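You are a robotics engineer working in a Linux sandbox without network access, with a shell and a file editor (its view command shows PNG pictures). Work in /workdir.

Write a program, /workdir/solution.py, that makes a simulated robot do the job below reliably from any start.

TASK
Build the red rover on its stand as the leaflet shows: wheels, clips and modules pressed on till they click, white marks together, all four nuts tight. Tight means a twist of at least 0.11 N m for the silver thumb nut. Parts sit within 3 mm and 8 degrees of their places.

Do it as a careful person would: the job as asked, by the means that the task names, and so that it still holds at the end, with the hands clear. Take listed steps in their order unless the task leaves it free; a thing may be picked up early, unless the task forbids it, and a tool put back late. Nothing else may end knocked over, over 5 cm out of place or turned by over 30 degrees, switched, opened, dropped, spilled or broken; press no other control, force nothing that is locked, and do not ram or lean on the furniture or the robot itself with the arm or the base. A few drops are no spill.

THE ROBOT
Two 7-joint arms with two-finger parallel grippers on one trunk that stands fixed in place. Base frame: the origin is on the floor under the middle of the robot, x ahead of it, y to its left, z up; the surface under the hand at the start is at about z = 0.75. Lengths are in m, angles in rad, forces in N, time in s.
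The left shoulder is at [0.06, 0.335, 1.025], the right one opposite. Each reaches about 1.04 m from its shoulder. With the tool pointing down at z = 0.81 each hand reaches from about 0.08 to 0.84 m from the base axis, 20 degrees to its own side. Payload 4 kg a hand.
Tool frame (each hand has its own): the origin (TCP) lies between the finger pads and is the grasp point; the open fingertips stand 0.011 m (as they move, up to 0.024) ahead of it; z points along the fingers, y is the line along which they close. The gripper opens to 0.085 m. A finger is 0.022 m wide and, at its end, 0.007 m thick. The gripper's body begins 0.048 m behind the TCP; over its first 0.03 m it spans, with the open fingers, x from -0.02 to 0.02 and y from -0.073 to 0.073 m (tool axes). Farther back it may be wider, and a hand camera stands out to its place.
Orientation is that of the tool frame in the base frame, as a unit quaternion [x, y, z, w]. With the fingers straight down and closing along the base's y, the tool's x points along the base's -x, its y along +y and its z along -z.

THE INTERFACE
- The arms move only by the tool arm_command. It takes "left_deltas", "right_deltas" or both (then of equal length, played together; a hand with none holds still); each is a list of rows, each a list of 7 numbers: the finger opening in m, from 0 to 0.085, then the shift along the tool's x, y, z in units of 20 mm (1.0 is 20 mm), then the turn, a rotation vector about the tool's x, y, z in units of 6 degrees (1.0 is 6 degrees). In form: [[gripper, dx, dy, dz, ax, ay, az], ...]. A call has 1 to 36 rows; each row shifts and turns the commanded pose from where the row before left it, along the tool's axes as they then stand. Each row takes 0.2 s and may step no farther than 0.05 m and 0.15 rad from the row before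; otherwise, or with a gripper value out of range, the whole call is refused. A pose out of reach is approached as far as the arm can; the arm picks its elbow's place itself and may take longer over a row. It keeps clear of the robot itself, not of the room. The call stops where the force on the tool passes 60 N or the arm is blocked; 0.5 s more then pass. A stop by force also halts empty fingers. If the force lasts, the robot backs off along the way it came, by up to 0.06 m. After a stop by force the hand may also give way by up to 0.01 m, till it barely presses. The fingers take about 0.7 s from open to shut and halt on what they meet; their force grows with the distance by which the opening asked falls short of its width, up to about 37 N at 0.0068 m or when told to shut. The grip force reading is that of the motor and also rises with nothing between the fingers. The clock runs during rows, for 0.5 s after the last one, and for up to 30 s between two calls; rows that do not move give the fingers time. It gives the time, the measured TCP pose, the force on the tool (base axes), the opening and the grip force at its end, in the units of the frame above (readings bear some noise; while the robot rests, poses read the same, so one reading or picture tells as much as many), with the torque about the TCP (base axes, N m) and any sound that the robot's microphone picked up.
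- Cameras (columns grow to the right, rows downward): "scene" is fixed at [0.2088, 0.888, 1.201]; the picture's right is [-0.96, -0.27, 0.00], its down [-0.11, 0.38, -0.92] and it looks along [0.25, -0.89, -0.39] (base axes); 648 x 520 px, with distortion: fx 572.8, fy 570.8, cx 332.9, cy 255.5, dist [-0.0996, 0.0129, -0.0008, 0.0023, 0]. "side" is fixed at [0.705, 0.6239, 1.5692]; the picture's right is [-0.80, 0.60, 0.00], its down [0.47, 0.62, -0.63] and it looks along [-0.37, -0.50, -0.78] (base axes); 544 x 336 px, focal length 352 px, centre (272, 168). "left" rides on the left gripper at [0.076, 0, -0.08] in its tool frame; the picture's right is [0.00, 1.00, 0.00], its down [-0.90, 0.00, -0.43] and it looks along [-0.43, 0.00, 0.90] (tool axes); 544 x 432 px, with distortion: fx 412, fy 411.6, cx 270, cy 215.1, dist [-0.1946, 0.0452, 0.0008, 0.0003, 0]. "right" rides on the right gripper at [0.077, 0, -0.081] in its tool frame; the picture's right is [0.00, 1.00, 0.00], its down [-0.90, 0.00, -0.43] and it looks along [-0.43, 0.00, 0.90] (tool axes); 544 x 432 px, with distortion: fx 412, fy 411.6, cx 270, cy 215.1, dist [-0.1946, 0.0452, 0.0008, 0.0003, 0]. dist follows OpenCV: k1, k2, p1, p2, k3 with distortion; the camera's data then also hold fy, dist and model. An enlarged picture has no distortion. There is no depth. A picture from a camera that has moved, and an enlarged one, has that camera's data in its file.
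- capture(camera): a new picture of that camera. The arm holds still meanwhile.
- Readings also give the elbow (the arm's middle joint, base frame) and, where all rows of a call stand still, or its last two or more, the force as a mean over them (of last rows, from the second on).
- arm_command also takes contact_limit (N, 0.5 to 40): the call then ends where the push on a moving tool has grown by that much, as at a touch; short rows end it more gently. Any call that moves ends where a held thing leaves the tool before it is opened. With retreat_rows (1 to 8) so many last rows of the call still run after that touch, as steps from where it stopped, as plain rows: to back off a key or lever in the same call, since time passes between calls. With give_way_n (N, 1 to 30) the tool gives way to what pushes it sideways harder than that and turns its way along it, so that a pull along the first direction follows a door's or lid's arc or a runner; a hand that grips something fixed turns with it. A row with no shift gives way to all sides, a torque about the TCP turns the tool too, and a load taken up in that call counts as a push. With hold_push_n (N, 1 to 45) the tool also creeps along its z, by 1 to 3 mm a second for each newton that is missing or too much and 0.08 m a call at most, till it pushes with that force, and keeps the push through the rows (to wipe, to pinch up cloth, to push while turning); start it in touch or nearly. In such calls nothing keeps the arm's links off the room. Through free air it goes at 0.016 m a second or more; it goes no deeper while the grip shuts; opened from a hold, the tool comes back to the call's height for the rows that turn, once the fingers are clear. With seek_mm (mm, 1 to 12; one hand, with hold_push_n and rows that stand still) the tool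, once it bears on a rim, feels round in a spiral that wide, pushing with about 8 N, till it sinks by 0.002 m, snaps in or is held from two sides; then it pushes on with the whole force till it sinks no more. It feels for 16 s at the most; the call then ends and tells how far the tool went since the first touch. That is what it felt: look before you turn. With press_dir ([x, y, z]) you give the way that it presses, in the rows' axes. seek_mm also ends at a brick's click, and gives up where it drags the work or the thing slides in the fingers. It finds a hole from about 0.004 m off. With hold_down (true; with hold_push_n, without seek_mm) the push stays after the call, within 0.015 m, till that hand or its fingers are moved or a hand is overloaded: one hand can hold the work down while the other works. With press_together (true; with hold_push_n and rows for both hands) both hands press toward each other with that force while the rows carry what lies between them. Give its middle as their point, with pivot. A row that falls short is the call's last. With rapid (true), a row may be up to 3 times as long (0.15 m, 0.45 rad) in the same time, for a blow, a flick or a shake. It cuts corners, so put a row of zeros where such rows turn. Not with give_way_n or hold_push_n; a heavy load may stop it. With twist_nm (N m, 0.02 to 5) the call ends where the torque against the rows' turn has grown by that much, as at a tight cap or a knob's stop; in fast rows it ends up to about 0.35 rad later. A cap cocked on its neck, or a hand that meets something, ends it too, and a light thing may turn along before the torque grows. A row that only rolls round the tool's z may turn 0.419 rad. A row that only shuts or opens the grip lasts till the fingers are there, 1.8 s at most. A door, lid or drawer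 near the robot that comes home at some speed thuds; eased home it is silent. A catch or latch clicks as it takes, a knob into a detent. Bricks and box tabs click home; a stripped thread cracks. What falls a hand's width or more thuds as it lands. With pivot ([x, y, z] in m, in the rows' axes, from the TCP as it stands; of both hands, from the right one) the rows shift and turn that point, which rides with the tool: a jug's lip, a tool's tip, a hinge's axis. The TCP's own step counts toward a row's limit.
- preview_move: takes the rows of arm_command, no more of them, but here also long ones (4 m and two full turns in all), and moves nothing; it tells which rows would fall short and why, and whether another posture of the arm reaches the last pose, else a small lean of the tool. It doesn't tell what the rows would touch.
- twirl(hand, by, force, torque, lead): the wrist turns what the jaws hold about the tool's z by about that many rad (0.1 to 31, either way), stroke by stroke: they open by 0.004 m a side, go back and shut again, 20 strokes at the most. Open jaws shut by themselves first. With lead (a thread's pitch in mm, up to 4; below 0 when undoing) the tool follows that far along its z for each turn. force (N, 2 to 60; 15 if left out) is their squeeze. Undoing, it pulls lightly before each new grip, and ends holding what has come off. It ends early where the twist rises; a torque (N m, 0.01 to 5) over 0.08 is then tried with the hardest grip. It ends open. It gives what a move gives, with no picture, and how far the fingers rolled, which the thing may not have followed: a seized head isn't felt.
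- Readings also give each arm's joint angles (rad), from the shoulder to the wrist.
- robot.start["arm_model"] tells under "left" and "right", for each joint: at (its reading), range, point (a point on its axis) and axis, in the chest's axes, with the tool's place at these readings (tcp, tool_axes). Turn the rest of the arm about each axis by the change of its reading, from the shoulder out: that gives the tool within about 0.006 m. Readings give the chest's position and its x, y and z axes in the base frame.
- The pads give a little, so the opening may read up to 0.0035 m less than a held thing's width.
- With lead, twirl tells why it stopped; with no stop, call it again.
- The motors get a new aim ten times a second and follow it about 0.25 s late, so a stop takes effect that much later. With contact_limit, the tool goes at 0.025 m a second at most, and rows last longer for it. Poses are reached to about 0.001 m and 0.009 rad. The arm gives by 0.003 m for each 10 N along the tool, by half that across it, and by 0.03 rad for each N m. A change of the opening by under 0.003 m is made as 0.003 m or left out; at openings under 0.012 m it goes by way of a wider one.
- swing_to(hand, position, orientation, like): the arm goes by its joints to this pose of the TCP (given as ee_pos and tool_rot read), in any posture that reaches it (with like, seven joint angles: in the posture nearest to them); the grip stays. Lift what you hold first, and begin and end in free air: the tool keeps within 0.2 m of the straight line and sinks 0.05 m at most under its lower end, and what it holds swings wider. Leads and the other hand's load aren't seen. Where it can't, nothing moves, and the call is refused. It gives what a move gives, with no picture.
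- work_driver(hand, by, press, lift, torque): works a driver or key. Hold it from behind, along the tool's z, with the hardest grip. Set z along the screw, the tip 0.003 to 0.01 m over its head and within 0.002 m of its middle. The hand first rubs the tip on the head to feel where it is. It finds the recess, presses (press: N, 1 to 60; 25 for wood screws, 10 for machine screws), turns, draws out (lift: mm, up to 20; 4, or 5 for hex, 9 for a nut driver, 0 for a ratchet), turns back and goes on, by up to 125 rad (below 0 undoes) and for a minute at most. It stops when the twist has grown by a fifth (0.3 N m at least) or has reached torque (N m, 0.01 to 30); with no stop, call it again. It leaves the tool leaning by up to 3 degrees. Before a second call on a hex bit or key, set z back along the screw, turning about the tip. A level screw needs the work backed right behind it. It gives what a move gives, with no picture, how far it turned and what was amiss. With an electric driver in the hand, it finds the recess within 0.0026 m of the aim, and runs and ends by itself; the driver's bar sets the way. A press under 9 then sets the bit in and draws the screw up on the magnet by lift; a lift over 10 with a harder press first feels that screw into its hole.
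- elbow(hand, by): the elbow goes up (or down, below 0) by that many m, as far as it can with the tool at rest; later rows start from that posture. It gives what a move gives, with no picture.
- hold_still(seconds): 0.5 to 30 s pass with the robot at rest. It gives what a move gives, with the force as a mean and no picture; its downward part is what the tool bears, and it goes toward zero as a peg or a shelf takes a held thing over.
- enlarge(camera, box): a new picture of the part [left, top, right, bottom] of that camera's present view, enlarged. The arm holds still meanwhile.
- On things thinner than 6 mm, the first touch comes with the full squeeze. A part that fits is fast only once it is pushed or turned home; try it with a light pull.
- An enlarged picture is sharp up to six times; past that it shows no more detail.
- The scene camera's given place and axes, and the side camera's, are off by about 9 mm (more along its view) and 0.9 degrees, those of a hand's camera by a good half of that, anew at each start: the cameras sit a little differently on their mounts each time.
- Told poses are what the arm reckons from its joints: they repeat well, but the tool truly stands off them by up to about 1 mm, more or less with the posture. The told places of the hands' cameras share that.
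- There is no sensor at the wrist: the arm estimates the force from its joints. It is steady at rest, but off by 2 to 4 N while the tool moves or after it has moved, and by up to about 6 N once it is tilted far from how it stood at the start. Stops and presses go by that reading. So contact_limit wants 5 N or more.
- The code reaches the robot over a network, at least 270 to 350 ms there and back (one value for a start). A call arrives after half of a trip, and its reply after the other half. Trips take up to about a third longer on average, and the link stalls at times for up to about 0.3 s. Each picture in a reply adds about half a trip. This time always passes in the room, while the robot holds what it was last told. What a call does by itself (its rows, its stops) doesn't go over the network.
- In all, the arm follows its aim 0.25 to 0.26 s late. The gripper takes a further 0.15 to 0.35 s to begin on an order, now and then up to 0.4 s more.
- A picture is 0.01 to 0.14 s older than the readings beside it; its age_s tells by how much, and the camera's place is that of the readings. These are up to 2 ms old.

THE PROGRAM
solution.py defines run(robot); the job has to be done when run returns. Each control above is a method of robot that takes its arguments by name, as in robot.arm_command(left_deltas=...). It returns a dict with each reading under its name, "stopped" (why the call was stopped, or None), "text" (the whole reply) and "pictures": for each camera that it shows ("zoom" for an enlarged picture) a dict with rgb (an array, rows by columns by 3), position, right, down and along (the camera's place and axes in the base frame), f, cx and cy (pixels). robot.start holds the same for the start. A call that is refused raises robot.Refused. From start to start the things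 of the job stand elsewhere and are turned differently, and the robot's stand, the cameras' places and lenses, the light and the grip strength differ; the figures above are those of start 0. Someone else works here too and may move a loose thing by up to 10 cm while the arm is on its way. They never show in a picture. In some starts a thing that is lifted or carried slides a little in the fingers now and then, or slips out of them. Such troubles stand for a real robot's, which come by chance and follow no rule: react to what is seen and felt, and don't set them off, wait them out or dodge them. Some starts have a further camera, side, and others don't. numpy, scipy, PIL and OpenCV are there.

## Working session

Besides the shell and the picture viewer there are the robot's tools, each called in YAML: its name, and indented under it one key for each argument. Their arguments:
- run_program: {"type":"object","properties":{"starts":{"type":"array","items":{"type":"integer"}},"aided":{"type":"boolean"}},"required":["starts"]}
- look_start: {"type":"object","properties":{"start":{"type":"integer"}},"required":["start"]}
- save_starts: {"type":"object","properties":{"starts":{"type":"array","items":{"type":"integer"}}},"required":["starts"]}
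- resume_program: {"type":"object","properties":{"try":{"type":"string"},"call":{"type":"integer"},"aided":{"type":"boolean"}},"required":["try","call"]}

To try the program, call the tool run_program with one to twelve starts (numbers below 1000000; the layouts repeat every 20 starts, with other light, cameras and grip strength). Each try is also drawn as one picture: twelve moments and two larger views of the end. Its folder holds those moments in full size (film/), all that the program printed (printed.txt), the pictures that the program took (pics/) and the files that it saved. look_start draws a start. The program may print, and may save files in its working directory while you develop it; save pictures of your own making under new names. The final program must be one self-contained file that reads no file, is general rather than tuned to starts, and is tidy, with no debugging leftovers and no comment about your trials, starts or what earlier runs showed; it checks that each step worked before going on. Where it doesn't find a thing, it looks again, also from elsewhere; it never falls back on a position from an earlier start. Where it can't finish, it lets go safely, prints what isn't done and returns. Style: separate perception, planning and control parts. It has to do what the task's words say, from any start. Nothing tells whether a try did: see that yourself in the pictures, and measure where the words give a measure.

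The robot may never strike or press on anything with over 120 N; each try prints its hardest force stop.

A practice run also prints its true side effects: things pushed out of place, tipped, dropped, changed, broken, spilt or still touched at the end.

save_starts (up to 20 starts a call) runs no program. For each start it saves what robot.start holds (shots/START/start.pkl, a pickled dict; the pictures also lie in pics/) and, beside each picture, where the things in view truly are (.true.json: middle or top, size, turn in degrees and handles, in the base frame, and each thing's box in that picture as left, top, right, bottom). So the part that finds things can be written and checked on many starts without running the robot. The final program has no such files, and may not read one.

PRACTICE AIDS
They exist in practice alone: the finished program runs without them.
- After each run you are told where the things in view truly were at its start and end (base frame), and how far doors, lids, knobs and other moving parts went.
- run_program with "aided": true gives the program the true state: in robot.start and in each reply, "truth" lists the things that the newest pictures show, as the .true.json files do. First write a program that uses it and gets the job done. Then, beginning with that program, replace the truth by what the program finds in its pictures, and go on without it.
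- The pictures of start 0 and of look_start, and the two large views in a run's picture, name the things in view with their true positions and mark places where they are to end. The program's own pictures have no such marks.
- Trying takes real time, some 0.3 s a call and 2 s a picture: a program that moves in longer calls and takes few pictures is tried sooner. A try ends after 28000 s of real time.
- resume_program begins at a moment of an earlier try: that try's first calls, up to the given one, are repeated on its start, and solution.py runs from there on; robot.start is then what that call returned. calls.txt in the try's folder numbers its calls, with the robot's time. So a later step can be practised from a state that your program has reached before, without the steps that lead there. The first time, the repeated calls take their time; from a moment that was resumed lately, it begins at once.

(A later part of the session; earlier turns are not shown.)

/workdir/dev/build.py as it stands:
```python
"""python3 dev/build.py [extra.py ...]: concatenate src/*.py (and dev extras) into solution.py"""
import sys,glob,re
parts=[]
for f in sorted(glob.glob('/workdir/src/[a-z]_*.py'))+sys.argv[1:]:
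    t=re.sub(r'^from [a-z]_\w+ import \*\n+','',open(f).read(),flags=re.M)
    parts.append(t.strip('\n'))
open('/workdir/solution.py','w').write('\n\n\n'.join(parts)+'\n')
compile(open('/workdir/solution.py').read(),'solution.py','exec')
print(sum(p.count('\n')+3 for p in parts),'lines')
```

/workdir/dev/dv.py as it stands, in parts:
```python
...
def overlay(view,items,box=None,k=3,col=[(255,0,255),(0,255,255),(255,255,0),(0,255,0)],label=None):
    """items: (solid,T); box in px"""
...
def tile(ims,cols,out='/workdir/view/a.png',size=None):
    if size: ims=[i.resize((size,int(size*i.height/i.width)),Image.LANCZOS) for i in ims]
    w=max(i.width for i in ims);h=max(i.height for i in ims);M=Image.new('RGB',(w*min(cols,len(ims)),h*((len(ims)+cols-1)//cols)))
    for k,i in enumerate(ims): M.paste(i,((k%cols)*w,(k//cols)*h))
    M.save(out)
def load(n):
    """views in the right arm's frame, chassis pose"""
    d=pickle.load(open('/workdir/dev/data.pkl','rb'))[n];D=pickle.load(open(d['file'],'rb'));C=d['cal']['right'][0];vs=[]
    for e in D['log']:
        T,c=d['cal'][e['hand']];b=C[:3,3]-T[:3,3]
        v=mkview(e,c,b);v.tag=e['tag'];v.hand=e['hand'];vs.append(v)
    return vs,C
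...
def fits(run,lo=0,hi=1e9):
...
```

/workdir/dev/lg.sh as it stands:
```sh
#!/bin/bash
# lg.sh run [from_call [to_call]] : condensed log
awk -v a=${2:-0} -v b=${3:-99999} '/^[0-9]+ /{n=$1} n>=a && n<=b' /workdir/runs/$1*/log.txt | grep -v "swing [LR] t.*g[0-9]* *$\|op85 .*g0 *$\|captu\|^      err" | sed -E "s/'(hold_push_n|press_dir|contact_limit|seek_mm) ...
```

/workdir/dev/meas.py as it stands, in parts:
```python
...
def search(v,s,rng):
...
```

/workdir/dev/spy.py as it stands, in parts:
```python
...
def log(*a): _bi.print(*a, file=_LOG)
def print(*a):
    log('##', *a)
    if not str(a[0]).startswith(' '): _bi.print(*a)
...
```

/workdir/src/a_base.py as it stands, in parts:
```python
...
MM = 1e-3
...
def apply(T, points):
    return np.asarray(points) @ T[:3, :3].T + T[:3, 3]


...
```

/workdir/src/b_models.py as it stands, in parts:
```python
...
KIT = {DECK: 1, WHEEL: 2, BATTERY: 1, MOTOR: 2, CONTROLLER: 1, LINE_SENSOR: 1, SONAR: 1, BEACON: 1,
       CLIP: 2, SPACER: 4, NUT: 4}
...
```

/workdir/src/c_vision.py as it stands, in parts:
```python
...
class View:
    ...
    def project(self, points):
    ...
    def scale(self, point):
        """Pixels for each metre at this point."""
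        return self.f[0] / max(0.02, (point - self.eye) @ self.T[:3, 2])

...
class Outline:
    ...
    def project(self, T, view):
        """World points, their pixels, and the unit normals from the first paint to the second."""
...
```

```bash
cd /workdir && cat dev/fv.py; cat dev/dv.py; ls runs/024_start36; ls runs/024_start36/pics | wc -l
```

```text
"""python3 fv.py run n1 n2 ... : overlays of the fits at these calls (raw | fitted)"""
from dv import *
F=fits(sys.argv[1]);ims=[];pad=float(os.environ.get('PAD',.015)) if (os:=__import__('os')) else 0
for n in map(int,sys.argv[2:]):
    E=[f for f in F if f[1]==n];f=next((f for f in E if f[3]),E[0]);v=f[2]
    if f[3]:
        k,T=f[3][-1];b=around(v,k.solid,T,pad);s=420/(b[2]-b[0])
        ims+=[overlay(v,[],b,s,label=f'{n} {f[0]}'),overlay(v,[(k.solid,T)],b,s)]
    else: ims.append(overlay(v,[],(56,0,488,432),420/432,label=f'{n}'))
tile(ims,int(os.environ.get('COLS',4)))
import sys,pickle,time,glob,json;sys.path[:0]=['/workdir']
import importlib
from solution import *
from PIL import Image,ImageDraw
np.set_printoptions(precision=3,suppress=True,linewidth=200)
def overlay(view,items,box=None,k=3,col=[(255,0,255),(0,255,255),(255,255,0),(0,255,0)],label=None):
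    """items: (solid,T); box in px"""
    im=Image.fromarray(view.rgb)
    if box is None: box=(0,0,*view.size)
    box=[int(b) for b in box]
    im=im.crop(box);im=im.resize((int(im.width*k),int(im.height*k)),Image.BICUBIC);d=ImageDraw.Draw(im)
    for i,(s,T) in enumerate(items):
        o=outline_of(s,T,view,most=600)
        for p in (view.project(apply(T,o.points))-box[:2]+.5)*k: d.ellipse([p[0]-.8,p[1]-.8,p[0]+.8,p[1]+.8],fill=col[i%len(col)])
    if label: d.text((3,3),label,fill=(255,0,255))
    return im
def around(view,solid,T,pad=.012):
    c=apply(T,solid.middle);p=view.project(c);r=(solid.radius+pad)*view.scale(c);return (p[0]-r,p[1]-r,p[0]+r,p[1]+r)
def tile(ims,cols,out='/workdir/view/a.png',size=None):
    if size: ims=[i.resize((size,int(size*i.height/i.width)),Image.LANCZOS) for i in ims]
    w=max(i.width for i in ims);h=max(i.height for i in ims);M=Image.new('RGB',(w*min(cols,len(ims)),h*((len(ims)+cols-1)//cols)))
    for k,i in enumerate(ims): M.paste(i,((k%cols)*w,(k//cols)*h))
    M.save(out)
def load(n):
    """views in the right arm's frame, chassis pose"""
    d=pickle.load(open('/workdir/dev/data.pkl','rb'))[n];D=pickle.load(open(d['file'],'rb'));C=d['cal']['right'][0];vs=[]
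    for e in D['log']:
        T,c=d['cal'][e['hand']];b=C[:3,3]-T[:3,3]
        v=mkview(e,c,b);v.tag=e['tag'];v.hand=e['hand'];vs.append(v)
    return vs,C
def truth(n): return json.load(open(f'/workdir/shots/{n%20}/pics/000_scene.true.json'))['things']
def ortho(vs,C,level,xr=(-260,260),yr=(-600,600),res=.8):
    xs,ys=np.arange(*xr,res)*MM,np.arange(*yr,res)*MM
    g=apply(C,np.stack([*np.meshgrid(xs,ys,indexing='ij'),np.full((len(xs),len(ys)),level)],-1));st=[]
    for v in vs:
        p=v.project(g).astype(np.float32);im=cv2.remap(v.rgb,p[...,0],p[...,1],cv2.INTER_LINEAR).astype(np.float32)
        ok=v.inside(p)&~((p[...,1]>270)&(np.abs(p[...,0]-272)>110));im[~ok]=np.nan;st.append(im)
    return np.array(st)
def mkview(e,c=None,b=0):
    R=(View(e['pic']).told@inv(CAMERA_IN_TOOL))[:3,:3];T=pose(e['T'][:3,3]+b,R)
    return View(e['pic'],apply(T,CAMERA_IN_TOOL[:3,3]),c,[(fingers(85),T)])
def state(run,n=None):
    """bench, chains, steps from a dev run's saved state"""
    A=pickle.load(open(glob.glob(f'/workdir/runs/{run}*/states.pkl')[0],'rb'));S=A[max(A) if n is None else n]
    steps=leaflet_steps();seats=[s for st in steps for s in st];b=Bench(S['chassis']);b.tray,b.leaflet=S['tray'],S['leaflet']
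    for p,d in zip(b.parts,S['parts']): p.__dict__.update(d,kind=p.kind,seat=None if d['seat'] is None else seats[d['seat']])
    st=S['start'];chains=[Chain(st['arm_model'][s],pose(st['chest position'],np.transpose(st['chest axes']))) for s in('right','left')]
    return b,chains,steps
KINDS={k.name:k for k in KIT}
def fits(run,lo=0,hi=1e9):
    out=[];rgb={};f=open(glob.glob(f'/workdir/runs/{run}*/fits.pkl')[0],'rb');raw=[]
    try:
        while 1:
            e=pickle.load(f);raw+=e if isinstance(e,list) else [e]
    except EOFError: pass
    for tag,n,d,items in raw:
        if not lo<=n<=hi: continue
        if d['rgb'] is None: d['rgb']=rgb[n]
        elif d['rgb'].ndim<3: d['rgb']=rgb[n]=cv2.imdecode(d['rgb'],1)
        v=View.__new__(View);v.__dict__.update(d);v.blockers=[(fingers(o),T) for o,T in d['blockers']]
        out.append((tag,n,v,[(KINDS[k],T) for k,T in items]))
    return out
def survey(run):
    """survey views (corrected), and the first saved state"""
    d=glob.glob(f'/workdir/runs/{run}*')[0];A=pickle.load(open(d+'/states.pkl','rb'));S=A[min(A)]
    side={int(l.split()[0]):l.split()[2] for l in open(d+'/log.txt') if ' captu ' in l}
    views=[];count={'R':0,'L':0}
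    for tag,n,v,_ in fits(run,0,min(A)):
        if tag!='pic': continue
        a=S['arms']['RL'.index(side[n])];count[side[n]]+=1
        if count[side[n]]<=4: v.T=shifted(v.told@a['correction'],a['bias'])
        views.append(v)
    b,ch,steps=state(run,min(A));return views,b,ch
calls.txt
film
film.png
fits.pkl
log.txt
pics
printed.txt
solution.py
states.pkl
292
```

```bash
cd /workdir && export OMP_NUM_THREADS=1 && python3 dev/build.py && cd dev && grep -n "captu" ../runs/024_start36/log.txt | awk -F'[: ]' '$2>140 && $2<200 {print $2}' | tr '\n' ' '; grep -n "captu" ../runs/024_start35/log.txt | awk -F'[: ]' '$2>235 && $2<290 {print $2}' | tr '\n' ' '; W=250 ./lg.sh 024_start35 236 259;  W=250 ./lg.sh 024_start36 130 141
```

```text
2541 lines
149 152 160 177 194 237 240 249 252 261 268 275 289  inspect clip 0.00 [0. 0. 0. 0. 0. 0.]
 find clip near | 0.64 [425. 80.9 761. ] up[ 1. 0. -0.] 1s
=== clip seat [-36. 46. 0.] L cost 6.6 w26 open[37.6 33.6] 45^>45v from [417.8 92.9 761. ] to [ 546.1 -226.2 780.5] (0s)
 sight clip 0.68 [ 0.1 0. 0.2 0. -0.2 2.2]
241 L x1 op38 d[0. 0. 0.] t623 p[435.2 63.6 860.3] F[ 0.4 -1. 1.1] w37.5 g0 
242 L x1 op38 d[-17.7 -0.1 18.1] t624 p[434.8 64.3 834.3] F[ 0.2 -0.7 0.4] w37.5 g0 
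243 L x2 op38 d[-35.3 -0.2 34.4] t627 p[434.1 63.8 784.7] F[-1.1 -0.9 1. ] w37.5 g0 {contact_limit: 8.0} 
244 L x1 op0 d[0. 0. 0.] t628 p[434.2 63.8 785. ] F[-1.1 -1.1 1.3] w25.7 g47 
245 L x2 op0 d[ 53. -0.1 -53.1] t630 p[434.5 63.5 860.5] F[-0.3 -1.3 -0.7] w25.7 g47 
 held clip 0.42 tool axes [ 0. -0. 0.1 0.8 0.7 -0.1]
 seat [-0.1 -0.2 -0.1 0.5 0.3 0.5]
250 L x2 op0 d[20.9 -0.3 21.3] t649 p[ 521.9 -227.2 840.3] F[-1.5 0.3 2.9] w25.7 g46 
 held clip 0.41 tool axes [-0.1 0. 0.1 -1.4 -5.2 0.3]
 seat [-0.1 0.1 0.2 -0.9 0.8 -0.7]
253 L x1 op0 d[ 0.4 0.3 -0.4] t653 p[ 521.2 -226. 840.4] F[-1.6 0.4 2.4] w25.7 g47 
254 L x1 op0 d[19.1 0.1 19.3] t655 p[ 521.9 -226.9 815.7] F[-2.1 1. 5. ] w25.7 g47 {contact_limit: 10.0} 
255 L x6 op0 d[0. 0. 0.] t657 p[ 521.3 -226.6 815. ] F[-5.6 3. 21.5] w25.7 g46 {hold_push_n: 22.0, } 
256 L x6 op0 d[0. 0. 0.] t659 p[ 519.7 -227.1 810.9] F[-5.6 2.5 33.7] w25.7 g46 {hold_push_n: 34.0, } 
257 L x6 op0 d[0. 0. 0.] t661 p[ 519.8 -225.8 805. ] F[-4.6 2.7 43. ] w25.7 g46 {hold_push_n: 45.0, } 
 FIT clip False missing -9.1 off [-2.2 0.5 -9.1]
259 L x1 op0 d[-26. -0.1 -24.2] t663 p[ 519.8 -223.7 837.4] F[-1.7 1.7 -1.2] w25.7 g47 
130 R x2 op70 d[-52.5 -0.1 -53.6] t380 p[ 542.9 -121.8 884.1] F[ 1.5 0.5 -0.3] w70.8 g0 
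 inspect motor 0.48 [ 0.4 -0. 0.5 -3.3 -5. 1.2]
=== clip seat [-36. -46. 0.] R cost 6.2 w26 open[37.6 33.6] 45^>45v from [ 431.6 -414.1 761.1] to [ 545.8 -134.2 780.2] (1s)
 sight clip 0.43 [ 0.2 -0.2 -0.3 -0. 0.4 -1.2]
138 R x1 op38 d[0. 0. 0.] t402 p[ 464.6 -407. 861.3] F[-0.3 0.1 -1.4] w37.1 g0 
139 R x1 op38 d[-19. 0.2 18.6] t403 p[ 464.5 -407.1 834. ] F[-0.2 1.1 -0.6] w37.1 g0 
140 R x2 op38 d[-35. 0.1 34.7] t406 p[ 464.9 -406.8 784.4] F[-0.2 1.1 0.2] w37.1 g0 {contact_limit: 8.0} 
141 R x1 op0 d[0. 0. 0.] t407 p[ 465.1 -406.7 784.8] F[-0.4 1.3 0.6] w25.5 g37 
```

```bash
cd /workdir/dev && export OMP_NUM_THREADS=1 && PAD=.03 COLS=4 python3 fv.py 024_start36 152 160 177 194 && cp ../view/a.png ../view/b.png && PAD=.03 COLS=4 python3 fv.py 024_start35 252 261 268 289
```

```text
(no output)
```

View /workdir/view/b.png

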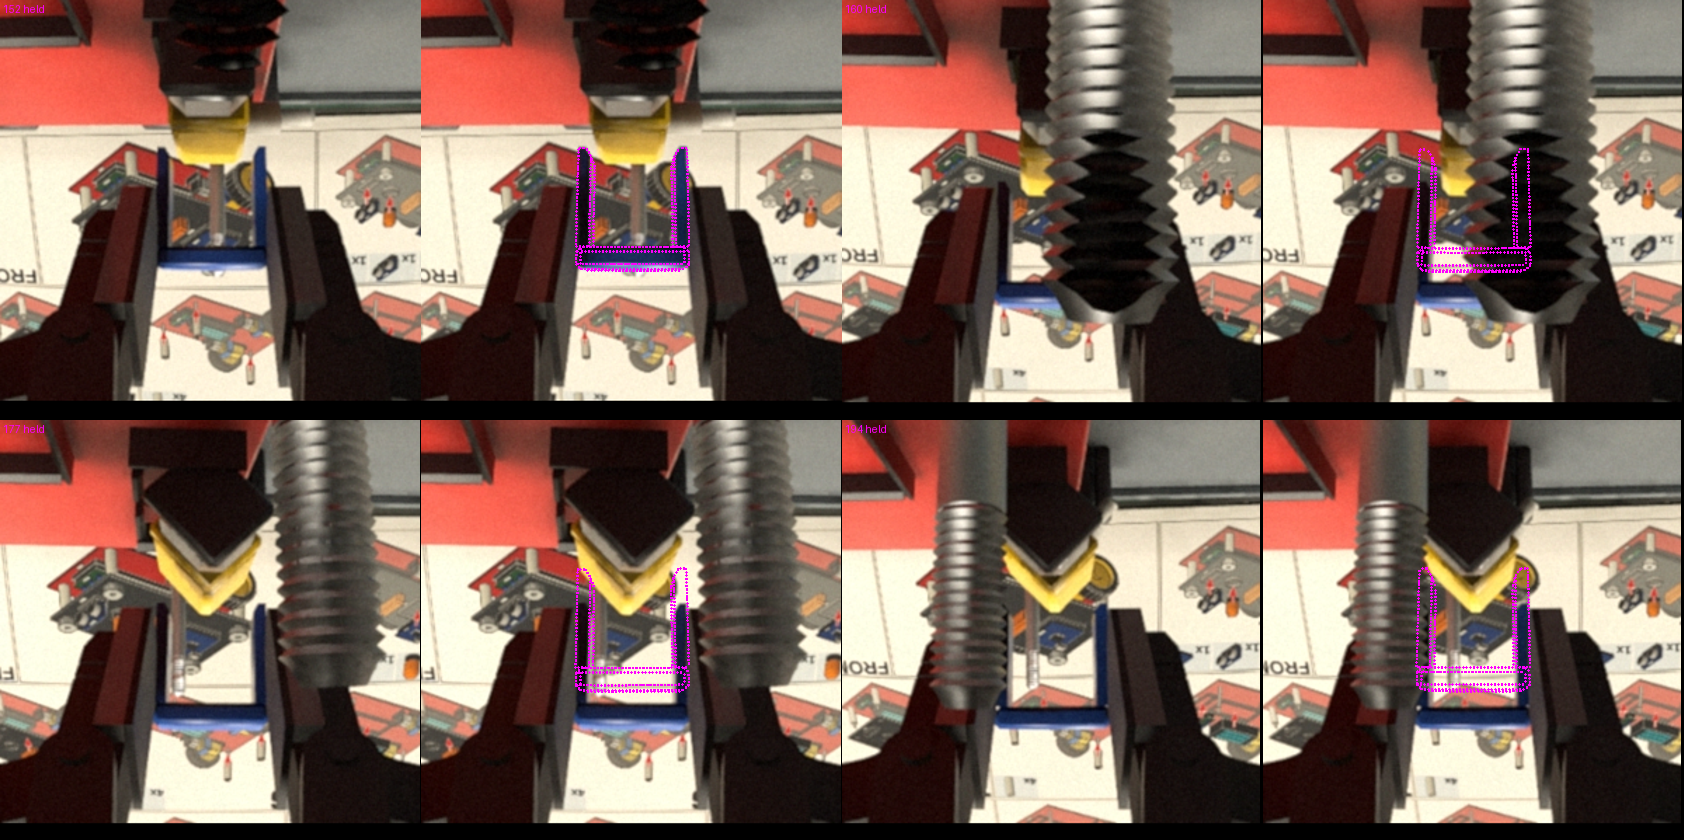

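View /workdir/view/a.png

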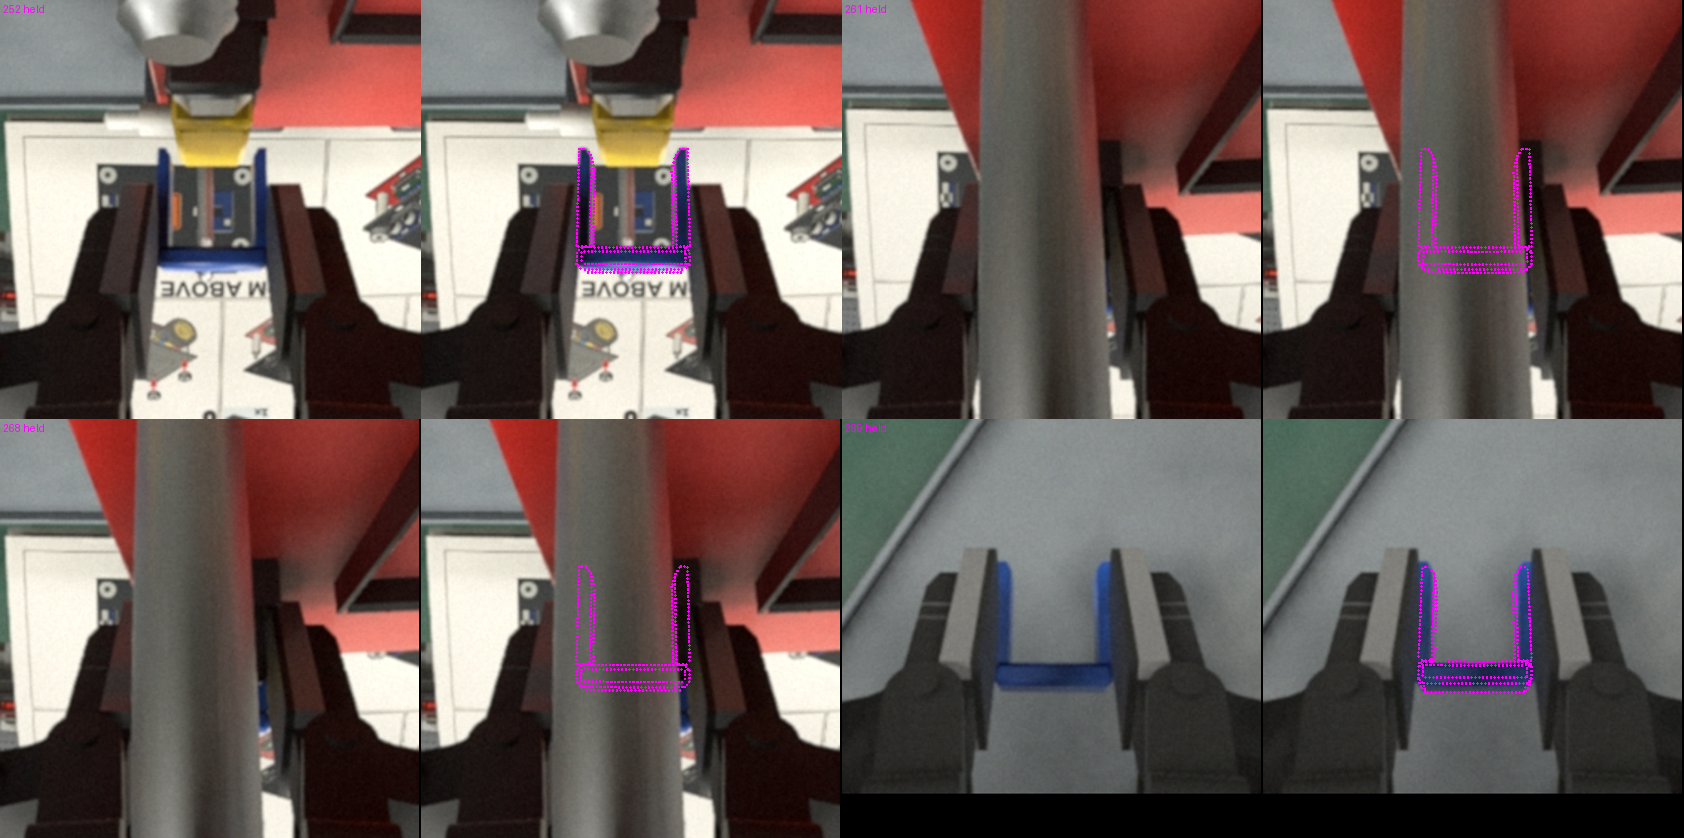

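```bash
cd /workdir && cat > dev/t40.py <<'EOF'
import re,glob,collections,sys
S=collections.defaultdict(list)
for f in sorted(sum((glob.glob(f'/workdir/runs/{r}*/log.txt') for r in sys.argv[1:]),[])):
    L=open(f).read().split('\n=== ')[1:]
    for blk in L:
        h=blk.split('\n')[0];m=re.match(r'([a-z ]+?) (seat \[.*?\]|STAGE) ([RL]) cost ([\d.]+) w(\d+) open\[.*?\] (\d+[v^]?)>(\d+[v^]?)',h)
        if not m or m[2]=='STAGE' or 'DROP' in blk: continue
        fails=re.findall(r'FIT .* False',blk);bad=re.search(r'Trying again: (.*)',blk)
        if bad and ('not where' in bad[1] or 'left the f' in bad[1] and not fails): continue
        if not bad and 'FIT' not in blk: continue
        S[m[1],m[5],m[7]].append(('X' if bad else '')+(str(len(fails)) if fails else '' if bad else '.')+(f[14:17]+f[23:25] if bad or fails else ''))
for k in sorted(S): print(k,len(S[k]),' '.join(s for s in S[k] if s!='.'))
EOF
python3 dev/t40.py 021 022 024
```

```text
('battery', '34', '0') 12 
('battery', '68', '0') 5 
('battery', '68', '15v') 2 
('beacon', '20', '0') 5 
('beacon', '20', '30v') 1 
('beacon', '20', '45^') 4 
('beacon', '20', '45v') 1 
('beacon', '20', '60^') 2 
('beacon', '20', '60v') 2 
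('clip', '12', '15^') 4 X302118 X02435 X402439
('clip', '12', '15v') 1 
('clip', '26', '0') 27 X102435 X102435 X402436 X402436 X02439 X02439 X02439 X02439
('clip', '26', '15^') 1 
('clip', '26', '15v') 3 X402436
('clip', '26', '30^') 4 X02435 X402436 X02439 X02439
('clip', '26', '30v') 11 X302436 X02439 X02439
('clip', '26', '45^') 4 102241 102443
('clip', '26', '45v') 12 102233 X402435 X402436 X402436
('controller', '44', '0') 11 X02244
('controller', '55', '0') 4 
('deck', '14', '0') 3 
('deck', '14', '15v') 1 
('deck', '50', '0') 12 
('line sensor', '16', '0') 12 X02233 102234 X02243
('line sensor', '16', '15^') 1 
('line sensor', '16', '15v') 1 
('line sensor', '48', '0') 4 202236
('line sensor', '48', '15v') 1 
('line sensor', '48', '30^') 1 
('line sensor', '48', '30v') 1 
('motor', '19', '0') 7 X02235
('motor', '19', '15v') 2 
('motor', '65', '15v') 1 
('motor', '65', '30v') 14 X02439
('motor', '65', '45^') 2 
('motor', '65', '45v') 7 X02241
('motor', '65', '60^') 5 
('motor', '65', '60v') 13 
('nut', '22', '0') 65 102234 X02236 102434 X02443 X02444
('sonar', '17', '0') 8 
('sonar', '17', '15^') 2 
('sonar', '17', '15v') 2 102441
('sonar', '44', '15v') 1 
('sonar', '44', '45^') 1 
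('spacer', '13', '0') 29 X02431 X02431 X02431 102442
('spacer', '13', '15^') 21 X02234 X02234 X02234 X02234 X02235 X02235 X02235 X02235 X02242 X02242
('spacer', '13', '15v') 38 X02234 X02234 X02234 X02234 X02235 X02235 X02235 X02235 102433
('spacer', '13', '30^') 2 
('spacer', '13', '30v') 1 
('spacer', '13', '45^') 1 102443
('spacer', '13', '45v') 1 
('spacer', '13', '60v') 1 
('wheel', '56', '45^') 22 102242 X202432
('wheel', '56', '45v') 17 
('wheel', '56', '60^') 2 
```

```bash
cd /workdir && for r in 32 39 43; do echo "--- $r"; grep -n "===\|##\|FIT.*False" runs/024_start$r/log.txt | cut -c1-200 | tail -42; done
```

```text
--- 32
57:=== motor seat [-33.5 -46.   11.2] L cost 4.4 w65 open[77. 70.] 45^>45v from [549.9  30.  764.3] to [493.5 -34.5 791.5] (2s)
85:=== motor STAGE R cost 7.5 w65 open[77. 73.] 0>0 from [ 512.  -203.8  764.4] to [385.   89.5 764.4] (3s)
96:## DROP motor lift [ 511.7 -202.7  846.5]
100:## Trying again: the motor has left the fingers.
110:=== motor STAGE R cost 7.5 w65 open[77. 73.] 0>0 from [ 511.4 -203.1  764.3] to [385.   89.5 764.4] (5s)
128:=== motor seat [-33.5  46.   11.2] R cost 4.2 w65 open[77. 73.] 30^>60v from [384.4  89.1 763.8] to [ 493.5 -126.5  791.5] (0s)
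156:=== clip STAGE R cost 8.0 w26 open[31.6 33.6] 30v>60^ from [ 285.9 -369.8  755.9] to [ 684.9 -440.6  749.9] (29s)
176:=== clip seat [-36. -46.   0.] R cost 0.8 w26 open[37.6 33.6] 0>0 from [ 684.  -440.5  750.4] to [496.  -34.6 780.3] (0s)
211:=== clip STAGE R cost 8.2 w28 open[40. 36.] 0>0 from [ 552.6 -192.6  760.9] to [372.9  82.5 760.9] (7s)
221:## DROP clip lift [ 564.6 -196.4  807.7]
225:## Trying again: the clip has left the fingers.
235:=== clip STAGE R cost 8.2 w26 open[37.6 33.6] 0>0 from [ 544.1 -198.4  760.7] to [372.9  82.5 760.9] (9s)
253:=== clip seat [-36.  46.   0.] L cost 4.8 w26 open[37.6 33.6] 45^>45v from [372.8  82.2 761.4] to [ 496.  -126.6  780.3] (0s)
283:=== wheel seat [-55.   66.   11.2] R cost 1.7 w56 open[68.2 64.2] 45v>45^ from [ 389.8 -201.9  754.8] to [ 515.  -146.6  791.5] (1s)
299:## DROP wheel end [ 514.2 -171.   821.7]
303:## Trying again: the wheel has left the fingers.
314:=== wheel seat [-55.   66.   11.2] R cost 1.7 w56 open[68.2 64.2] 45v>45^ from [ 518.5 -213.7  754.6] to [ 515.  -146.6  791.5] (0s)
349:   FIT wheel False missing 10.1 off [  0.9 -10.1   1.1]
366:   FIT wheel False missing -5.8 off [-0.4  5.8  6.7]
380:## Trying again: the wheel would not go in.
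381:=== clip seat [-36.  46.   0.] R cost 1.4 w26 open[37.6 33.6] 0>0 from [ 496.  -126.6  780.3] to [ 496.  -126.6  780.3] (0s)
386:## Trying again: the clip is not where it was.
426:=== clip STAGE L cost 11.0 w26 open[37.6 33.6] 47v>30^ from [ 502.5 -121.1  830.2] to [505.1 405.4 755.9] (4s)
430:## Trying again: the clip is not where it was.
470:=== clip STAGE L cost 10.2 w12 open[24. 20.] 54v>30^ from [ 492.1 -122.4  832.4] to [378.   77.3 767.7] (8s)
474:## Trying again: the clip is not where it was.
514:## Trying again: no way was found to fit the clip.
554:## Trying again: no way was found to fit the clip.
594:=== clip seat [-36.  46.   0.] R cost 2.8 w26 open[37.6 33.6] 33>0 from [ 496.8 -116.7  793.7] to [ 496.  -126.6  780.3] (0s)
599:## Trying again: the clip is not where it was.
638:## Trying again: no way was found to fit the clip.
678:## Trying again: no way was found to fit the clip.
718:## Trying again: no way was found to fit the clip.
758:## Trying again: no way was found to fit the clip.
798:## Trying again: no way was found to fit the clip.
799:## Giving up: the clip could not be fitted.
801:## Not fitted: clip, wheel, wheel, line sensor, battery, spacer, spacer, spacer, spacer, deck, nut, nut, nut, nut, beacon, sonar, controller.
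--- 39
79:=== motor STAGE L cost 6.5 w65 open[77. 73.] 30v>60^ from [505.9 122.2 764.4] to [ 359.2 -259.4  766. ] (9s)
94:## DROP motor end [ 365.2 -251.1  811.4]
98:## Trying again: the motor has left the fingers.
110:=== motor seat [-33.5 -46.   11.2] R cost 0.9 w19 open[31. 27.] 15v>15v from [ 360.1 -253.5  765.8] to [442.3  15.4 791.3] (0s)
137:=== motor STAGE R cost 7.7 w22 open[34.4 30.4] 0>0 from [ 524.1 -135.8  764.2] to [ 674.4 -360.3  759.3] (12s)
156:=== motor seat [-33.5  46.   11.2] R cost 4.2 w65 open[77. 70.] 30^>60v from [ 674.5 -360.1  759.2] to [442.4 -76.6 791.3] (0s)
185:=== clip seat [-36. -46.   0.] R cost 1.9 w26 open[37.6 33.6] 19^>15^ from [549.3 -41.1 751.9] to [444.8  15.4 780.1] (1s)
197:## DROP clip end [444.6  16.  850.5]
201:## Trying again: the clip has left the fingers.
211:=== clip seat [-36. -46.   0.] R cost 1.4 w26 open[37.6 33.6] 0>0 from [445.1  15.4 779.9] to [444.8  15.4 780.1] (0s)
229:=== clip STAGE R cost 8.3 w26 open[37.6 33.6] 28v>60^ from [527.3 193.8 758.5] to [ 674.4 -360.3  749.8] (8s)
248:=== clip seat [-36.  46.   0.] R cost 0.8 w26 open[37.6 33.6] 0>0 from [ 674.2 -360.   750.5] to [444.9 -76.6 780.1] (0s)
293:## Trying again: the clip did not click.
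294:=== clip seat [-36.  46.   0.] R cost 1.4 w26 open[37.6 33.6] 1>0 from [444.4 -76.  781.6] to [444.9 -76.6 780.1] (0s)
299:=== clip seat [-36.  46.   0.] L cost 1.5 w26 open[37.6 33.6] 5>0 from [439.6 -76.1 782.2] to [444.9 -76.6 780.1] (0s)
312:## DROP clip end [444.8 -76.2 850.3]
316:## Trying again: the clip has left the fingers.
357:=== clip STAGE L cost 10.8 w12 open[24. 20.] 46^>45v from [435.2 -75.3 832.1] to [403.1 455.3 762.6] (8s)
378:=== clip seat [-36.  46.   0.] L cost 4.4 w12 open[24. 20.] 45v>45^ from [404.2 454.1 763.3] to [444.9 -76.6 780.1] (0s)
383:## Trying again: the clip is not where it was.
392:=== clip seat [-36.  46.   0.] L cost 1.0 w26 open[37.6 33.6] 0>0 from [405.2 489.9 749.7] to [444.9 -76.6 780.1] (0s)
403:## Trying again: the clip could not be gripped.
413:=== clip seat [-36.  46.   0.] L cost 1.7 w26 open[37.6 33.6] 30v>30v from [405.3 489.6 749.7] to [444.9 -76.6 780.1] (0s)
424:## Trying again: the clip could not be gripped.
434:=== clip seat [-36.  46.   0.] L cost 1.7 w26 open[37.6 33.6] 30v>30v from [405.5 490.2 749.7] to [444.9 -76.6 780.1] (0s)
445:## Trying again: the clip could not be gripped.
455:=== clip seat [-36.  46.   0.] L cost 2.3 w26 open[37.6 33.6] 30^>30^ from [405.2 491.1 749.7] to [444.9 -76.6 780.1] (0s)
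466:## Trying again: the clip could not be gripped.
476:=== clip seat [-36.  46.   0.] L cost 2.3 w26 open[37.6 33.6] 30^>30^ from [405.2 490.3 749.7] to [444.9 -76.6 780.1] (0s)
487:## Trying again: the clip could not be gripped.
497:=== clip seat [-36.  46.   0.] L cost 2.4 w26 open[37.6 33.6] 0>0 from [405.3 492.1 749.7] to [444.9 -76.6 780.1] (0s)
508:## Trying again: the clip could not be gripped.
518:=== clip seat [-36.  46.   0.] L cost 2.5 w26 open[37.6 33.6] 0>0 from [405.4 493.5 749.7] to [444.9 -76.6 780.1] (0s)
529:## Trying again: the clip could not be gripped.
539:=== clip seat [-36.  46.   0.] L cost 3.0 w12 open[24. 20.] 15^>15^ from [405.3 494.4 749.7] to [444.9 -76.6 780.1] (0s)
566:   FIT clip False missing 22.4 off [ 2.  -1.4 22.4]
582:   FIT clip False missing 21.7 off [ 0.3  0.8 21.7]
598:   FIT clip False missing 21.2 off [ 2.8 -0.4 21.2]
614:   FIT clip False missing 21.0 off [-1.   0.7 21. ]
626:## Trying again: the clip would not go in.
627:## Giving up: the clip could not be fitted.
629:## Not fitted: clip, wheel, wheel, line sensor, battery, spacer, spacer, spacer, spacer, deck, nut, nut, nut, nut, beacon, sonar, controller.
--- 43
308:=== wheel seat [-55.   66.   11.2] R cost 1.8 w56 open[68.2 64.2] 45^>45v from [416.4 132.4 754.9] to [516.2 -98.  791.4] (0s)
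350:=== battery seat [22.  0.  0.] L cost 0.6 w34 open[46. 42.] 0>0 from [538.1 216.1 754.8] to [439.4 -30.2 780.2] (1s)
381:=== line sensor seat [82.  0.  0.] R cost 2.3 w16 open[28. 21.] 15^>15^ from [375.7 204.6 755. ] to [379.4 -30.4 780.2] (1s)
429:=== spacer seat [-86. -48.   0.] L cost 1.1 w13 open[25. 21.] 15^>15^ from [351.4 423.9 791.9] to [547.2  18.2 822.3] (4s)
443:## Trying again: the spacer has left the fingers.
461:=== spacer seat [-86. -48.   0.] L cost 1.0 w13 open[25. 21.] 0>0 from [709.  231.1 749.8] to [547.2  18.3 780.3] (9s)
495:=== spacer seat [-86.  48.   0.] L cost 0.9 w13 open[25. 21.] 0>0 from [668.2 290.7 791.8] to [547.6 -77.7 822.3] (5s)
528:=== spacer seat [ 86. -48.   0.] L cost 0.4 w13 open[25. 21.] 0>0 from [608.5 385.3 749.8] to [375.2  17.5 780.3] (6s)
539:## DROP spacer mid [560.7 212.7 838.7]
543:## Trying again: the spacer has left the fingers.
558:=== spacer seat [ 86. -48.   0.] L cost 0.3 w13 open[25. 21.] 0>0 from [560.7 214.1 754.8] to [375.2  17.5 780.3] (5s)
598:=== spacer seat [86. 48.  0.] L cost 5.3 w13 open[25. 18.] 45v>45^ from [587.3 169.7 761.3] to [375.6 -78.5 780.2] (1s)
628:   FIT spacer False missing 58.1 off [ 0.8  0.1 58.1]
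649:=== deck seat [ 0.  0. 46.] R cost 0.1 w14 open[26. 22.] 8^>0 from [ 488.9 -430.7  767. ] to [461.4 -30.1 826.3] (1s)
662:## DROP deck end [461.6 -30.1 880.7]
666:## Trying again: the deck has left the fingers.
675:=== deck seat [ 0.  0. 46.] R cost 0.0 w50 open[62. 58.] 1>0 from [461.9 -29.3 826.8] to [461.4 -30.1 826.3] (0s)
690:=== nut seat [-86. -48.  46.] L cost 1.0 w22 open[34. 31.] 0>0 from [530.4 370.8 754.9] to [547.2  18.2 826.3] (0s)
716:=== nut seat [-86.  48.  46.] L cost 1.8 w22 open[34. 31.] 0>0 from [442.3 247.7 754.9] to [547.6 -77.8 826.3] (0s)
744:=== nut seat [ 86. -48.  46.] L cost 1.0 w22 open[34. 31.] 0>0 from [458.3 347.5 754.9] to [375.2  17.5 826.3] (0s)
749:## Trying again: the nut is not where it was.
761:=== nut seat [ 86. -48.  46.] L cost 0.9 w22 open[34. 31.] 0>0 from [461.1 347.8 754.9] to [375.2  17.5 826.3] (0s)
800:=== nut seat [86. 48. 46.] L cost 0.9 w22 open[34. 31.] 0>0 from [483.2 297.2 754.9] to [375.6 -78.5 826.2] (0s)
812:## Trying again: the nut could not be gripped.
824:=== nut seat [86. 48. 46.] L cost 0.9 w22 open[34. 31.] 0>0 from [475.1 358.6 754.9] to [375.6 -78.5 826.2] (0s)
836:## Trying again: the nut has left the fingers.
878:=== nut STAGE L cost 5.9 w22 open[34. 30.] 15^>30v from [ 256.5 -135.3  754.1] to [405.5 179.7 754.9] (2s)
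882:## Trying again: the nut is not where it was.
922:=== nut STAGE L cost 8.2 w22 open[34. 30.] 15v>15v from [255.6 430.9 754.1] to [463.6 474.9 754.1] (7s)
926:## Trying again: the nut is not where it was.
966:=== nut STAGE L cost 5.9 w22 open[34. 30.] 15^>30v from [ 256.7 -133.6  754.1] to [405.5 179.7 754.9] (1s)
970:## Trying again: the nut is not where it was.
1011:=== nut STAGE R cost 8.2 w22 open[34. 30.] 15v>15v from [ 256.3 -418.3  754.1] to [ 470.5 -525.5  754.1] (6s)
1016:## Trying again: the nut is not where it was.
1055:=== nut STAGE L cost 5.9 w22 open[34. 30.] 15^>30v from [ 256.9 -116.3  754.1] to [405.5 179.7 754.9] (1s)
1059:## Trying again: the nut is not where it was.
1100:=== nut STAGE R cost 6.1 w22 open[34. 30.] 15^>30v from [256.  184.2 754.1] to [405.5 179.7 754.9] (1s)
1105:## Trying again: the nut is not where it was.
1146:=== nut STAGE L cost 6.5 w22 open[34. 30.] 15^>30v from [ 256.8 -290.9  754.1] to [405.5 179.7 754.9] (1s)
1150:## Trying again: the nut is not where it was.
1190:=== nut STAGE R cost 5.8 w22 open[34. 30.] 15v>30^ from [345.    0.9 759.1] to [405.5 179.7 754.9] (1s)
1195:## Trying again: the nut is not where it was.
```

```bash
cd /workdir && W=220 dev/lg.sh 024_start43 798 880; cat runs/024_start43/printed.txt | tail -30
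```

```text
 find nut | 0.34 [ 256.3 -116.7 756.9] up[0. 0. 1.] 3s
 find nut any | 0.46 [ 251.7 -134. 759. ] up[ 0.7 -0.3 0.7] 47s
 holder z [ 0. -2.6 -9.7] x [10. -0. 0.] gap 46
 holder z [-3.2 3.2 -8.9] x [ 8.5 5.2 -1.2] gap 62
=== nut STAGE L cost 5.9 w22 open[34. 30.] 15^>30v from [ 256.7 -133.6 754.1] to [405.5 179.7 754.9] (1s)
 sight nut 0.13 [-2.1 -4.3 0.1 0. 0. 3.6]
## Trying again: the nut is not where it was.
 inspect nut 0.08 [-0.4 -0.1 -0.1 0.4 -2. -0. ]
 find nut near | 0.26 [ 354.1 -247.9 761.1] up[ 0.1 -0.1 1. ] 1s
 find nut any near | 0.35 [ 356.6 -264.6 763.9] up[-0.4 0.9 -0. ] 5s
 find nut | 0.24 [472.1 330.5 761.9] up[0. 0. 1.] 4s
 find nut any | 0.39 [ 251.3 -418.5 759. ] up[ 0.7 -0.3 0.7] 49s
 find nut any near ROVER | 0.30 [549.9 19.7 850.2] up[ 0.2 -0.1 -1. ] 57s
 holder z [ 0. -2.6 -9.7] x [10. -0. 0.] gap 46
 holder z [-3.2 3.2 -8.9] x [ 8.5 5.2 -1.2] gap 62
=== nut STAGE R cost 8.2 w22 open[34. 30.] 15v>15v from [ 256.3 -418.3 754.1] to [ 470.5 -525.5 754.1] (6s)
Trying again: the motor has left the fingers.
Trying again: the spacer has left the fingers.
Trying again: the spacer has left the fingers.
Trying again: the deck has left the fingers.
Trying again: the nut is not where it was.
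Trying again: the nut could not be gripped.
Trying again: the nut has left the fingers.
Trying again: the nut is not where it was.
Trying again: the nut is not where it was.
Trying again: the nut is not where it was.
Trying again: the nut is not where it was.
Trying again: the nut is not where it was.
Trying again: the nut is not where it was.
Trying again: the nut is not where it was.
Trying again: the nut is not where it was.
CRASH ast):
  File "solution.py", line 2661, in run
    try: _run(SPY)
         ~~~~^^^^^
  File "solution.py", line 2536, in run
    builder.build()
    ~~~~~~~~~~~~~^^
  File "solution.py", line 2385, in build
    self.report(setback)
    ~~~~~~~~~~~^^^^^^^^^
  File "solution.py", line 2626, in report
    if self.fails >= FAILS: raise SystemExit
                            ^^^^^^^^^^^^^^^^
SystemExit
```

```bash
cd /workdir && sed -n '744,760p;800,880p' runs/024_start43/log.txt | grep -v "swing" | cut -c1-200; cat shots/3/pics/000_scene.true.json | python3 -c "
import json,sys
for t in json.load(sys.stdin)['things']: print(t)" | grep nut | cut -c1-250
```

```text
=== nut seat [ 86. -48.  46.] L cost 1.0 w22 open[34. 31.] 0>0 from [458.3 347.5 754.9] to [375.2  17.5 826.3] (0s)
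606 arm_c L x1 op85 d[0. 0. 0.] t1403 p[547.8 -77.4 939.6] F[-0.1  1.3  0.2] w85.1 g0   
609 captu L pic102   
   sight nut 0.38 [ 3.1 -0.6  0.  -0.  -0.  -1.7]
## Trying again: the nut is not where it was.
612 captu L pic103   
615 captu L pic104   
618 captu L pic105   
   inspect nut 0.00 [0. 0. 0. 0. 0. 0.]
   inspect nut 0.00 [0. 0. 0. 0. 0. 0.]
   find nut  near  | 0.45 [461.1 347.8 761.9] up[ 0. -0.  1.] 1s
   holder z [-3.2 -3.2 -8.9] x [ 5.2 -8.5  1.2] gap 72
   holder z [ 0.   2.6 -9.7] x [10. -0. -0.] gap 46
=== nut seat [86. 48. 46.] L cost 0.9 w22 open[34. 31.] 0>0 from [483.2 297.2 754.9] to [375.6 -78.5 826.2] (0s)
648 arm_c L x1 op85 d[0. 0. 0.] t1486 p[376.3  19.7 936.6] F[-1.8  0.4 -1. ] w85.1 g0   
651 captu L pic109   
   sight nut 0.42 [ 2.8 -1.2  0.  -0.   0.   2.3]
652 arm_c L x1 op34 d[0. 0. 0.] t1496 p[482.2 297.4 860.7] F[-1.2  1.8  0.2] w33.6 g0   
653 arm_c L x1 op34 d[ 2.7  1.2 24.5] t1496 p[484.5 296.1 836.6] F[-1.8  0.6  1.4] w33.6 g0   
654 arm_c L x2 op34 d[ 0.5  0.3 50.4] t1499 p[484.6 295.5 786.5] F[-0.6  1.7  1.8] w33.6 g0 {'contact_limit': 8.0}  
      err [-0.3 -0.5  0.3  6.   1.9  0.3]
655 arm_c L x1 op0 d[0. 0. 0.] t1501 p[484.5 295.6 786.6] F[-1.   1.2  1. ] w0.0 g32   
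656 arm_c L x1 op34 d[0. 0. 0.] t1502 p[484.5 295.5 786.6] F[-1.   1.3  1. ] w33.9 g0   
657 arm_c L x2 op34 d[  0.4  -0.2 -75. ] t1504 p[485.1 296.4 861.7] F[-1.5  1.5 -1. ] w33.9 g0   
## Trying again: the nut could not be gripped.
658 arm_c L x1 op85 d[0. 0. 0.] t1506 p[484.9 295.6 861.4] F[-1.3  1.3  0.9] w85.1 g0   
661 captu L pic110   
664 captu L pic111   
667 captu L pic112   
   inspect nut 0.00 [0. 0. 0. 0. 0. 0.]
   find nut  near  | 0.46 [475.1 358.6 761.9] up[0. 0. 1.] 1s
   holder z [ 0.  -2.6 -9.7] x [10. -0.  0.] gap 46
   holder z [-3.2  3.2 -8.9] x [ 8.5  5.2 -1.2] gap 62
=== nut seat [86. 48. 46.] L cost 0.9 w22 open[34. 31.] 0>0 from [475.1 358.6 754.9] to [375.6 -78.5 826.2] (0s)
670 captu L pic113   
   sight nut 0.40 [-0.2 -0.8  0.   0.  -0.  -0.3]
671 arm_c L x1 op34 d[0. 0. 0.] t1550 p[474.4 358.2 861.3] F[0.  1.2 1.6] w33.9 g0   
672 arm_c L x1 op34 d[ 0.6  0.5 25.1] t1551 p[473.2 357.4 835.4] F[-1.3  2.2  1.2] w33.9 g0   
673 arm_c L x2 op34 d[-0.4 -0.8 49.2] t1554 p[473.3 358.1 786.8] F[0.1 1.1 1. ] w33.9 g0 {'contact_limit': 8.0}  
      err [-0.6  0.4  0.6 -1.6 -1.2  0.5]
674 arm_c L x1 op0 d[0. 0. 0.] t1556 p[473.4 358.1 787.1] F[0.2 1.3 0.5] w21.7 g40   
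675 arm_c L x1 op0 d[  0.   -0.1 -30. ] t1557 p[473.9 357.7 816.8] F[-0.5  1.1 -1.2] w21.7 g40   
678 arm_c L x2 op0 d[  0.1  -0.1 -40. ] t1562 p[474.  334.4 861.9] F[-1.3  0.4 -1.2] w0.0 g30   
## Trying again: the nut has left the fingers.
679 arm_c L x1 op85 d[0. 0. 0.] t1564 p[474.  334.4 861.4] F[-1.4  0.3 -1.2] w85.1 g0   
682 captu L pic114   
685 captu L pic115   
688 captu L pic116   
   inspect nut 0.00 [0. 0. 0. 0. 0. 0.]
   find nut  near  | 0.28 [463.9 328.1 761.9] up[ 0. -0.  1.] 3s
   find nut any near  | 0.30 [473.2 329.8 761.9] up[-0.  0. -1.] 12s
690 arm_c R x1 op85 d[0. 0. 0.] t1611 p[ 299.9 -549.8 1099.9] F[ 2.1  0.7 -1.2] w85.1 g0   
693 captu R pic117   
696 captu R pic118   
699 captu R pic119   
702 captu R pic120   
705 captu R pic121   
708 captu R pic122   
712 captu L pic123   
715 captu L pic124   
718 captu L pic125   
721 captu L pic126   
724 captu L pic127   
727 captu L pic128   
   find nut    | 0.29 [ 268.9 -118.1  756.9] up[ 0. -0.  1.] 4s
   find nut any   | 0.53 [ 251.5 -135.6  759. ] up[ 0.7 -0.3  0.7] 61s
   holder z [ 0.  -2.6 -9.7] x [10. -0.  0.] gap 46
   holder z [-3.2  3.2 -8.9] x [ 8.5  5.2 -1.2] gap 62
=== nut STAGE L cost 5.9 w22 open[34. 30.] 15^>30v from [ 256.5 -135.3  754.1] to [405.5 179.7 754.9] (2s)
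730 captu L pic129   
{'name': 'silver thumb nut', 'centre': [0.458, 0.347, 0.762], 'size': [0.022, 0.022, 0.014], 'yaw': 116.0, 'tilt': 0, 'foot_top_z': [0.755, 0.769], 'box': [236, 223, 245, 231]}
{'name': 'silver thumb nut', 'centre': [0.53, 0.37, 0.762], 'size': [0.022, 0.022, 0.014], 'yaw': -127.0, 'tilt': 0, 'foot_top_z': [0.755, 0.769], 'box': [261, 216, 272, 224]}
{'name': 'silver thumb nut', 'centre': [0.483, 0.296, 0.762], 'size': [0.022, 0.022, 0.014], 'yaw': -170.0, 'tilt': 0, 'foot_top_z': [0.755, 0.769], 'box': [254, 228, 265, 236]}
{'name': 'silver thumb nut', 'centre': [0.442, 0.247, 0.762], 'size': [0.022, 0.022, 0.014], 'yaw': -41.0, 'tilt': 0, 'foot_top_z': [0.755, 0.769], 'box': [244, 237, 255, 246]}
```

```bash
cd /workdir/dev && export OMP_NUM_THREADS=1 && cat > t41.py <<'EOF'
from dv import *
run=sys.argv[1];p=np.array(eval(sys.argv[2]))*MM;r=float(sys.argv[3])*MM;ims=[]
F={f[1]:f[2] for f in fits(run,min(map(int,sys.argv[4:])),max(map(int,sys.argv[4:]))) if f[0]=='pic'}
for n in map(int,sys.argv[4:]):
    v=F[n];c=v.project(p);k=r*v.scale(p)
    ims.append(overlay(v,[],(c[0]-k,c[1]-k,c[0]+k,c[1]+k),420/2/k,label=str(n)))
tile(ims,4)
EOF
python3 t41.py 024_start43 469,326,766 40 682 685 688 715 && python3 -c "
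from dv import *
for k in KIT:
    print(k.name,[ (r[2,:3].round(2).tolist(), round(apply(r,k.solid.middle)[2]*1e3,1)) for r in k.rests])"
```

```text
deck [([0.0, 0.0, 1.0], np.float64(12.0)), ([0.0, 0.0, -1.0], np.float64(12.0))]
wheel [([0.0, 0.0, 1.0], np.float64(11.0)), ([0.0, 0.0, -1.0], np.float64(11.0)), ([-0.96, 0.29, -0.0], np.float64(28.0))]
battery [([0.0, 0.0, 1.0], np.float64(11.0)), ([0.0, 0.0, -1.0], np.float64(11.1)), ([0.0, 1.0, 0.0], np.float64(17.0)), ([-1.0, 0.0, 0.0], np.float64(34.0))]
motor [([0.0, 0.0, 1.0], np.float64(19.5)), ([0.0, 1.0, 0.0], np.float64(11.2)), ([-0.0, -1.0, 0.0], np.float64(11.2)), ([-0.36, 0.0, -0.93], np.float64(11.0)), ([1.0, 0.0, 0.0], np.float64(32.5)), ([0.93, 0.0, -0.37], np.float64(29.3)), ([-1.0, 0.0, 0.0], np.float64(32.5))]
controller [([0.0, 0.0, 1.0], np.float64(9.0)), ([-0.17, 0.0, -0.98], np.float64(6.9)), ([0.98, 0.0, 0.19], np.float64(21.3)), ([-0.98, 0.0, 0.19], np.float64(21.3)), ([-0.0, -0.97, 0.23], np.float64(26.4)), ([0.0, 0.97, 0.23], np.float64(26.4))]
line sensor [([0.0, 0.0, 1.0], np.float64(9.3)), ([0.99, 0.0, 0.16], np.float64(7.4)), ([-0.99, 0.0, 0.16], np.float64(7.4)), ([-0.54, 0.0, -0.84], np.float64(8.4)), ([0.0, 0.0, -1.0], np.float64(9.3)), ([0.0, 0.99, 0.16], np.float64(23.2)), ([-0.0, -0.99, 0.16], np.float64(23.2))]
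sonar [([1.0, 0.0, 0.0], np.float64(8.6)), ([0.0, 0.0, 1.0], np.float64(14.6)), ([-1.0, 0.0, 0.0], np.float64(8.5)), ([-0.84, 0.0, 0.55], np.float64(9.2)), ([-0.26, 0.0, -0.97], np.float64(14.0)), ([-0.14, 0.99, -0.0], np.float64(22.0)), ([-0.14, -0.99, -0.0], np.float64(22.0)), ([0.0, 0.9, 0.44], np.float64(22.6)), ([-0.0, -0.9, 0.44], np.float64(22.6))]
beacon [([0.0, 0.0, 1.0], np.float64(16.8)), ([1.0, 0.0, 0.0], np.float64(10.0)), ([-0.52, 0.21, -0.83], np.float64(16.0)), ([0.0, 0.0, -1.0], np.float64(16.8))]
clip [([1.0, 0.0, 0.0], np.float64(6.0)), ([0.0, 0.0, 1.0], np.float64(14.0)), ([0.0, 0.0, -1.0], np.float64(14.0)), ([-0.0, -1.0, 0.0], np.float64(12.8))]
spacer [([0.0, 0.0, 1.0], np.float64(21.0)), ([-0.79, 0.61, 0.0], np.float64(6.4))]
nut [([0.0, 0.0, 1.0], np.float64(7.0)), ([0.0, 0.0, -1.0], np.float64(7.0)), ([0.66, -0.27, 0.7], np.float64(9.2)), ([-0.38, 0.92, 0.0], np.float64(10.9))]
```

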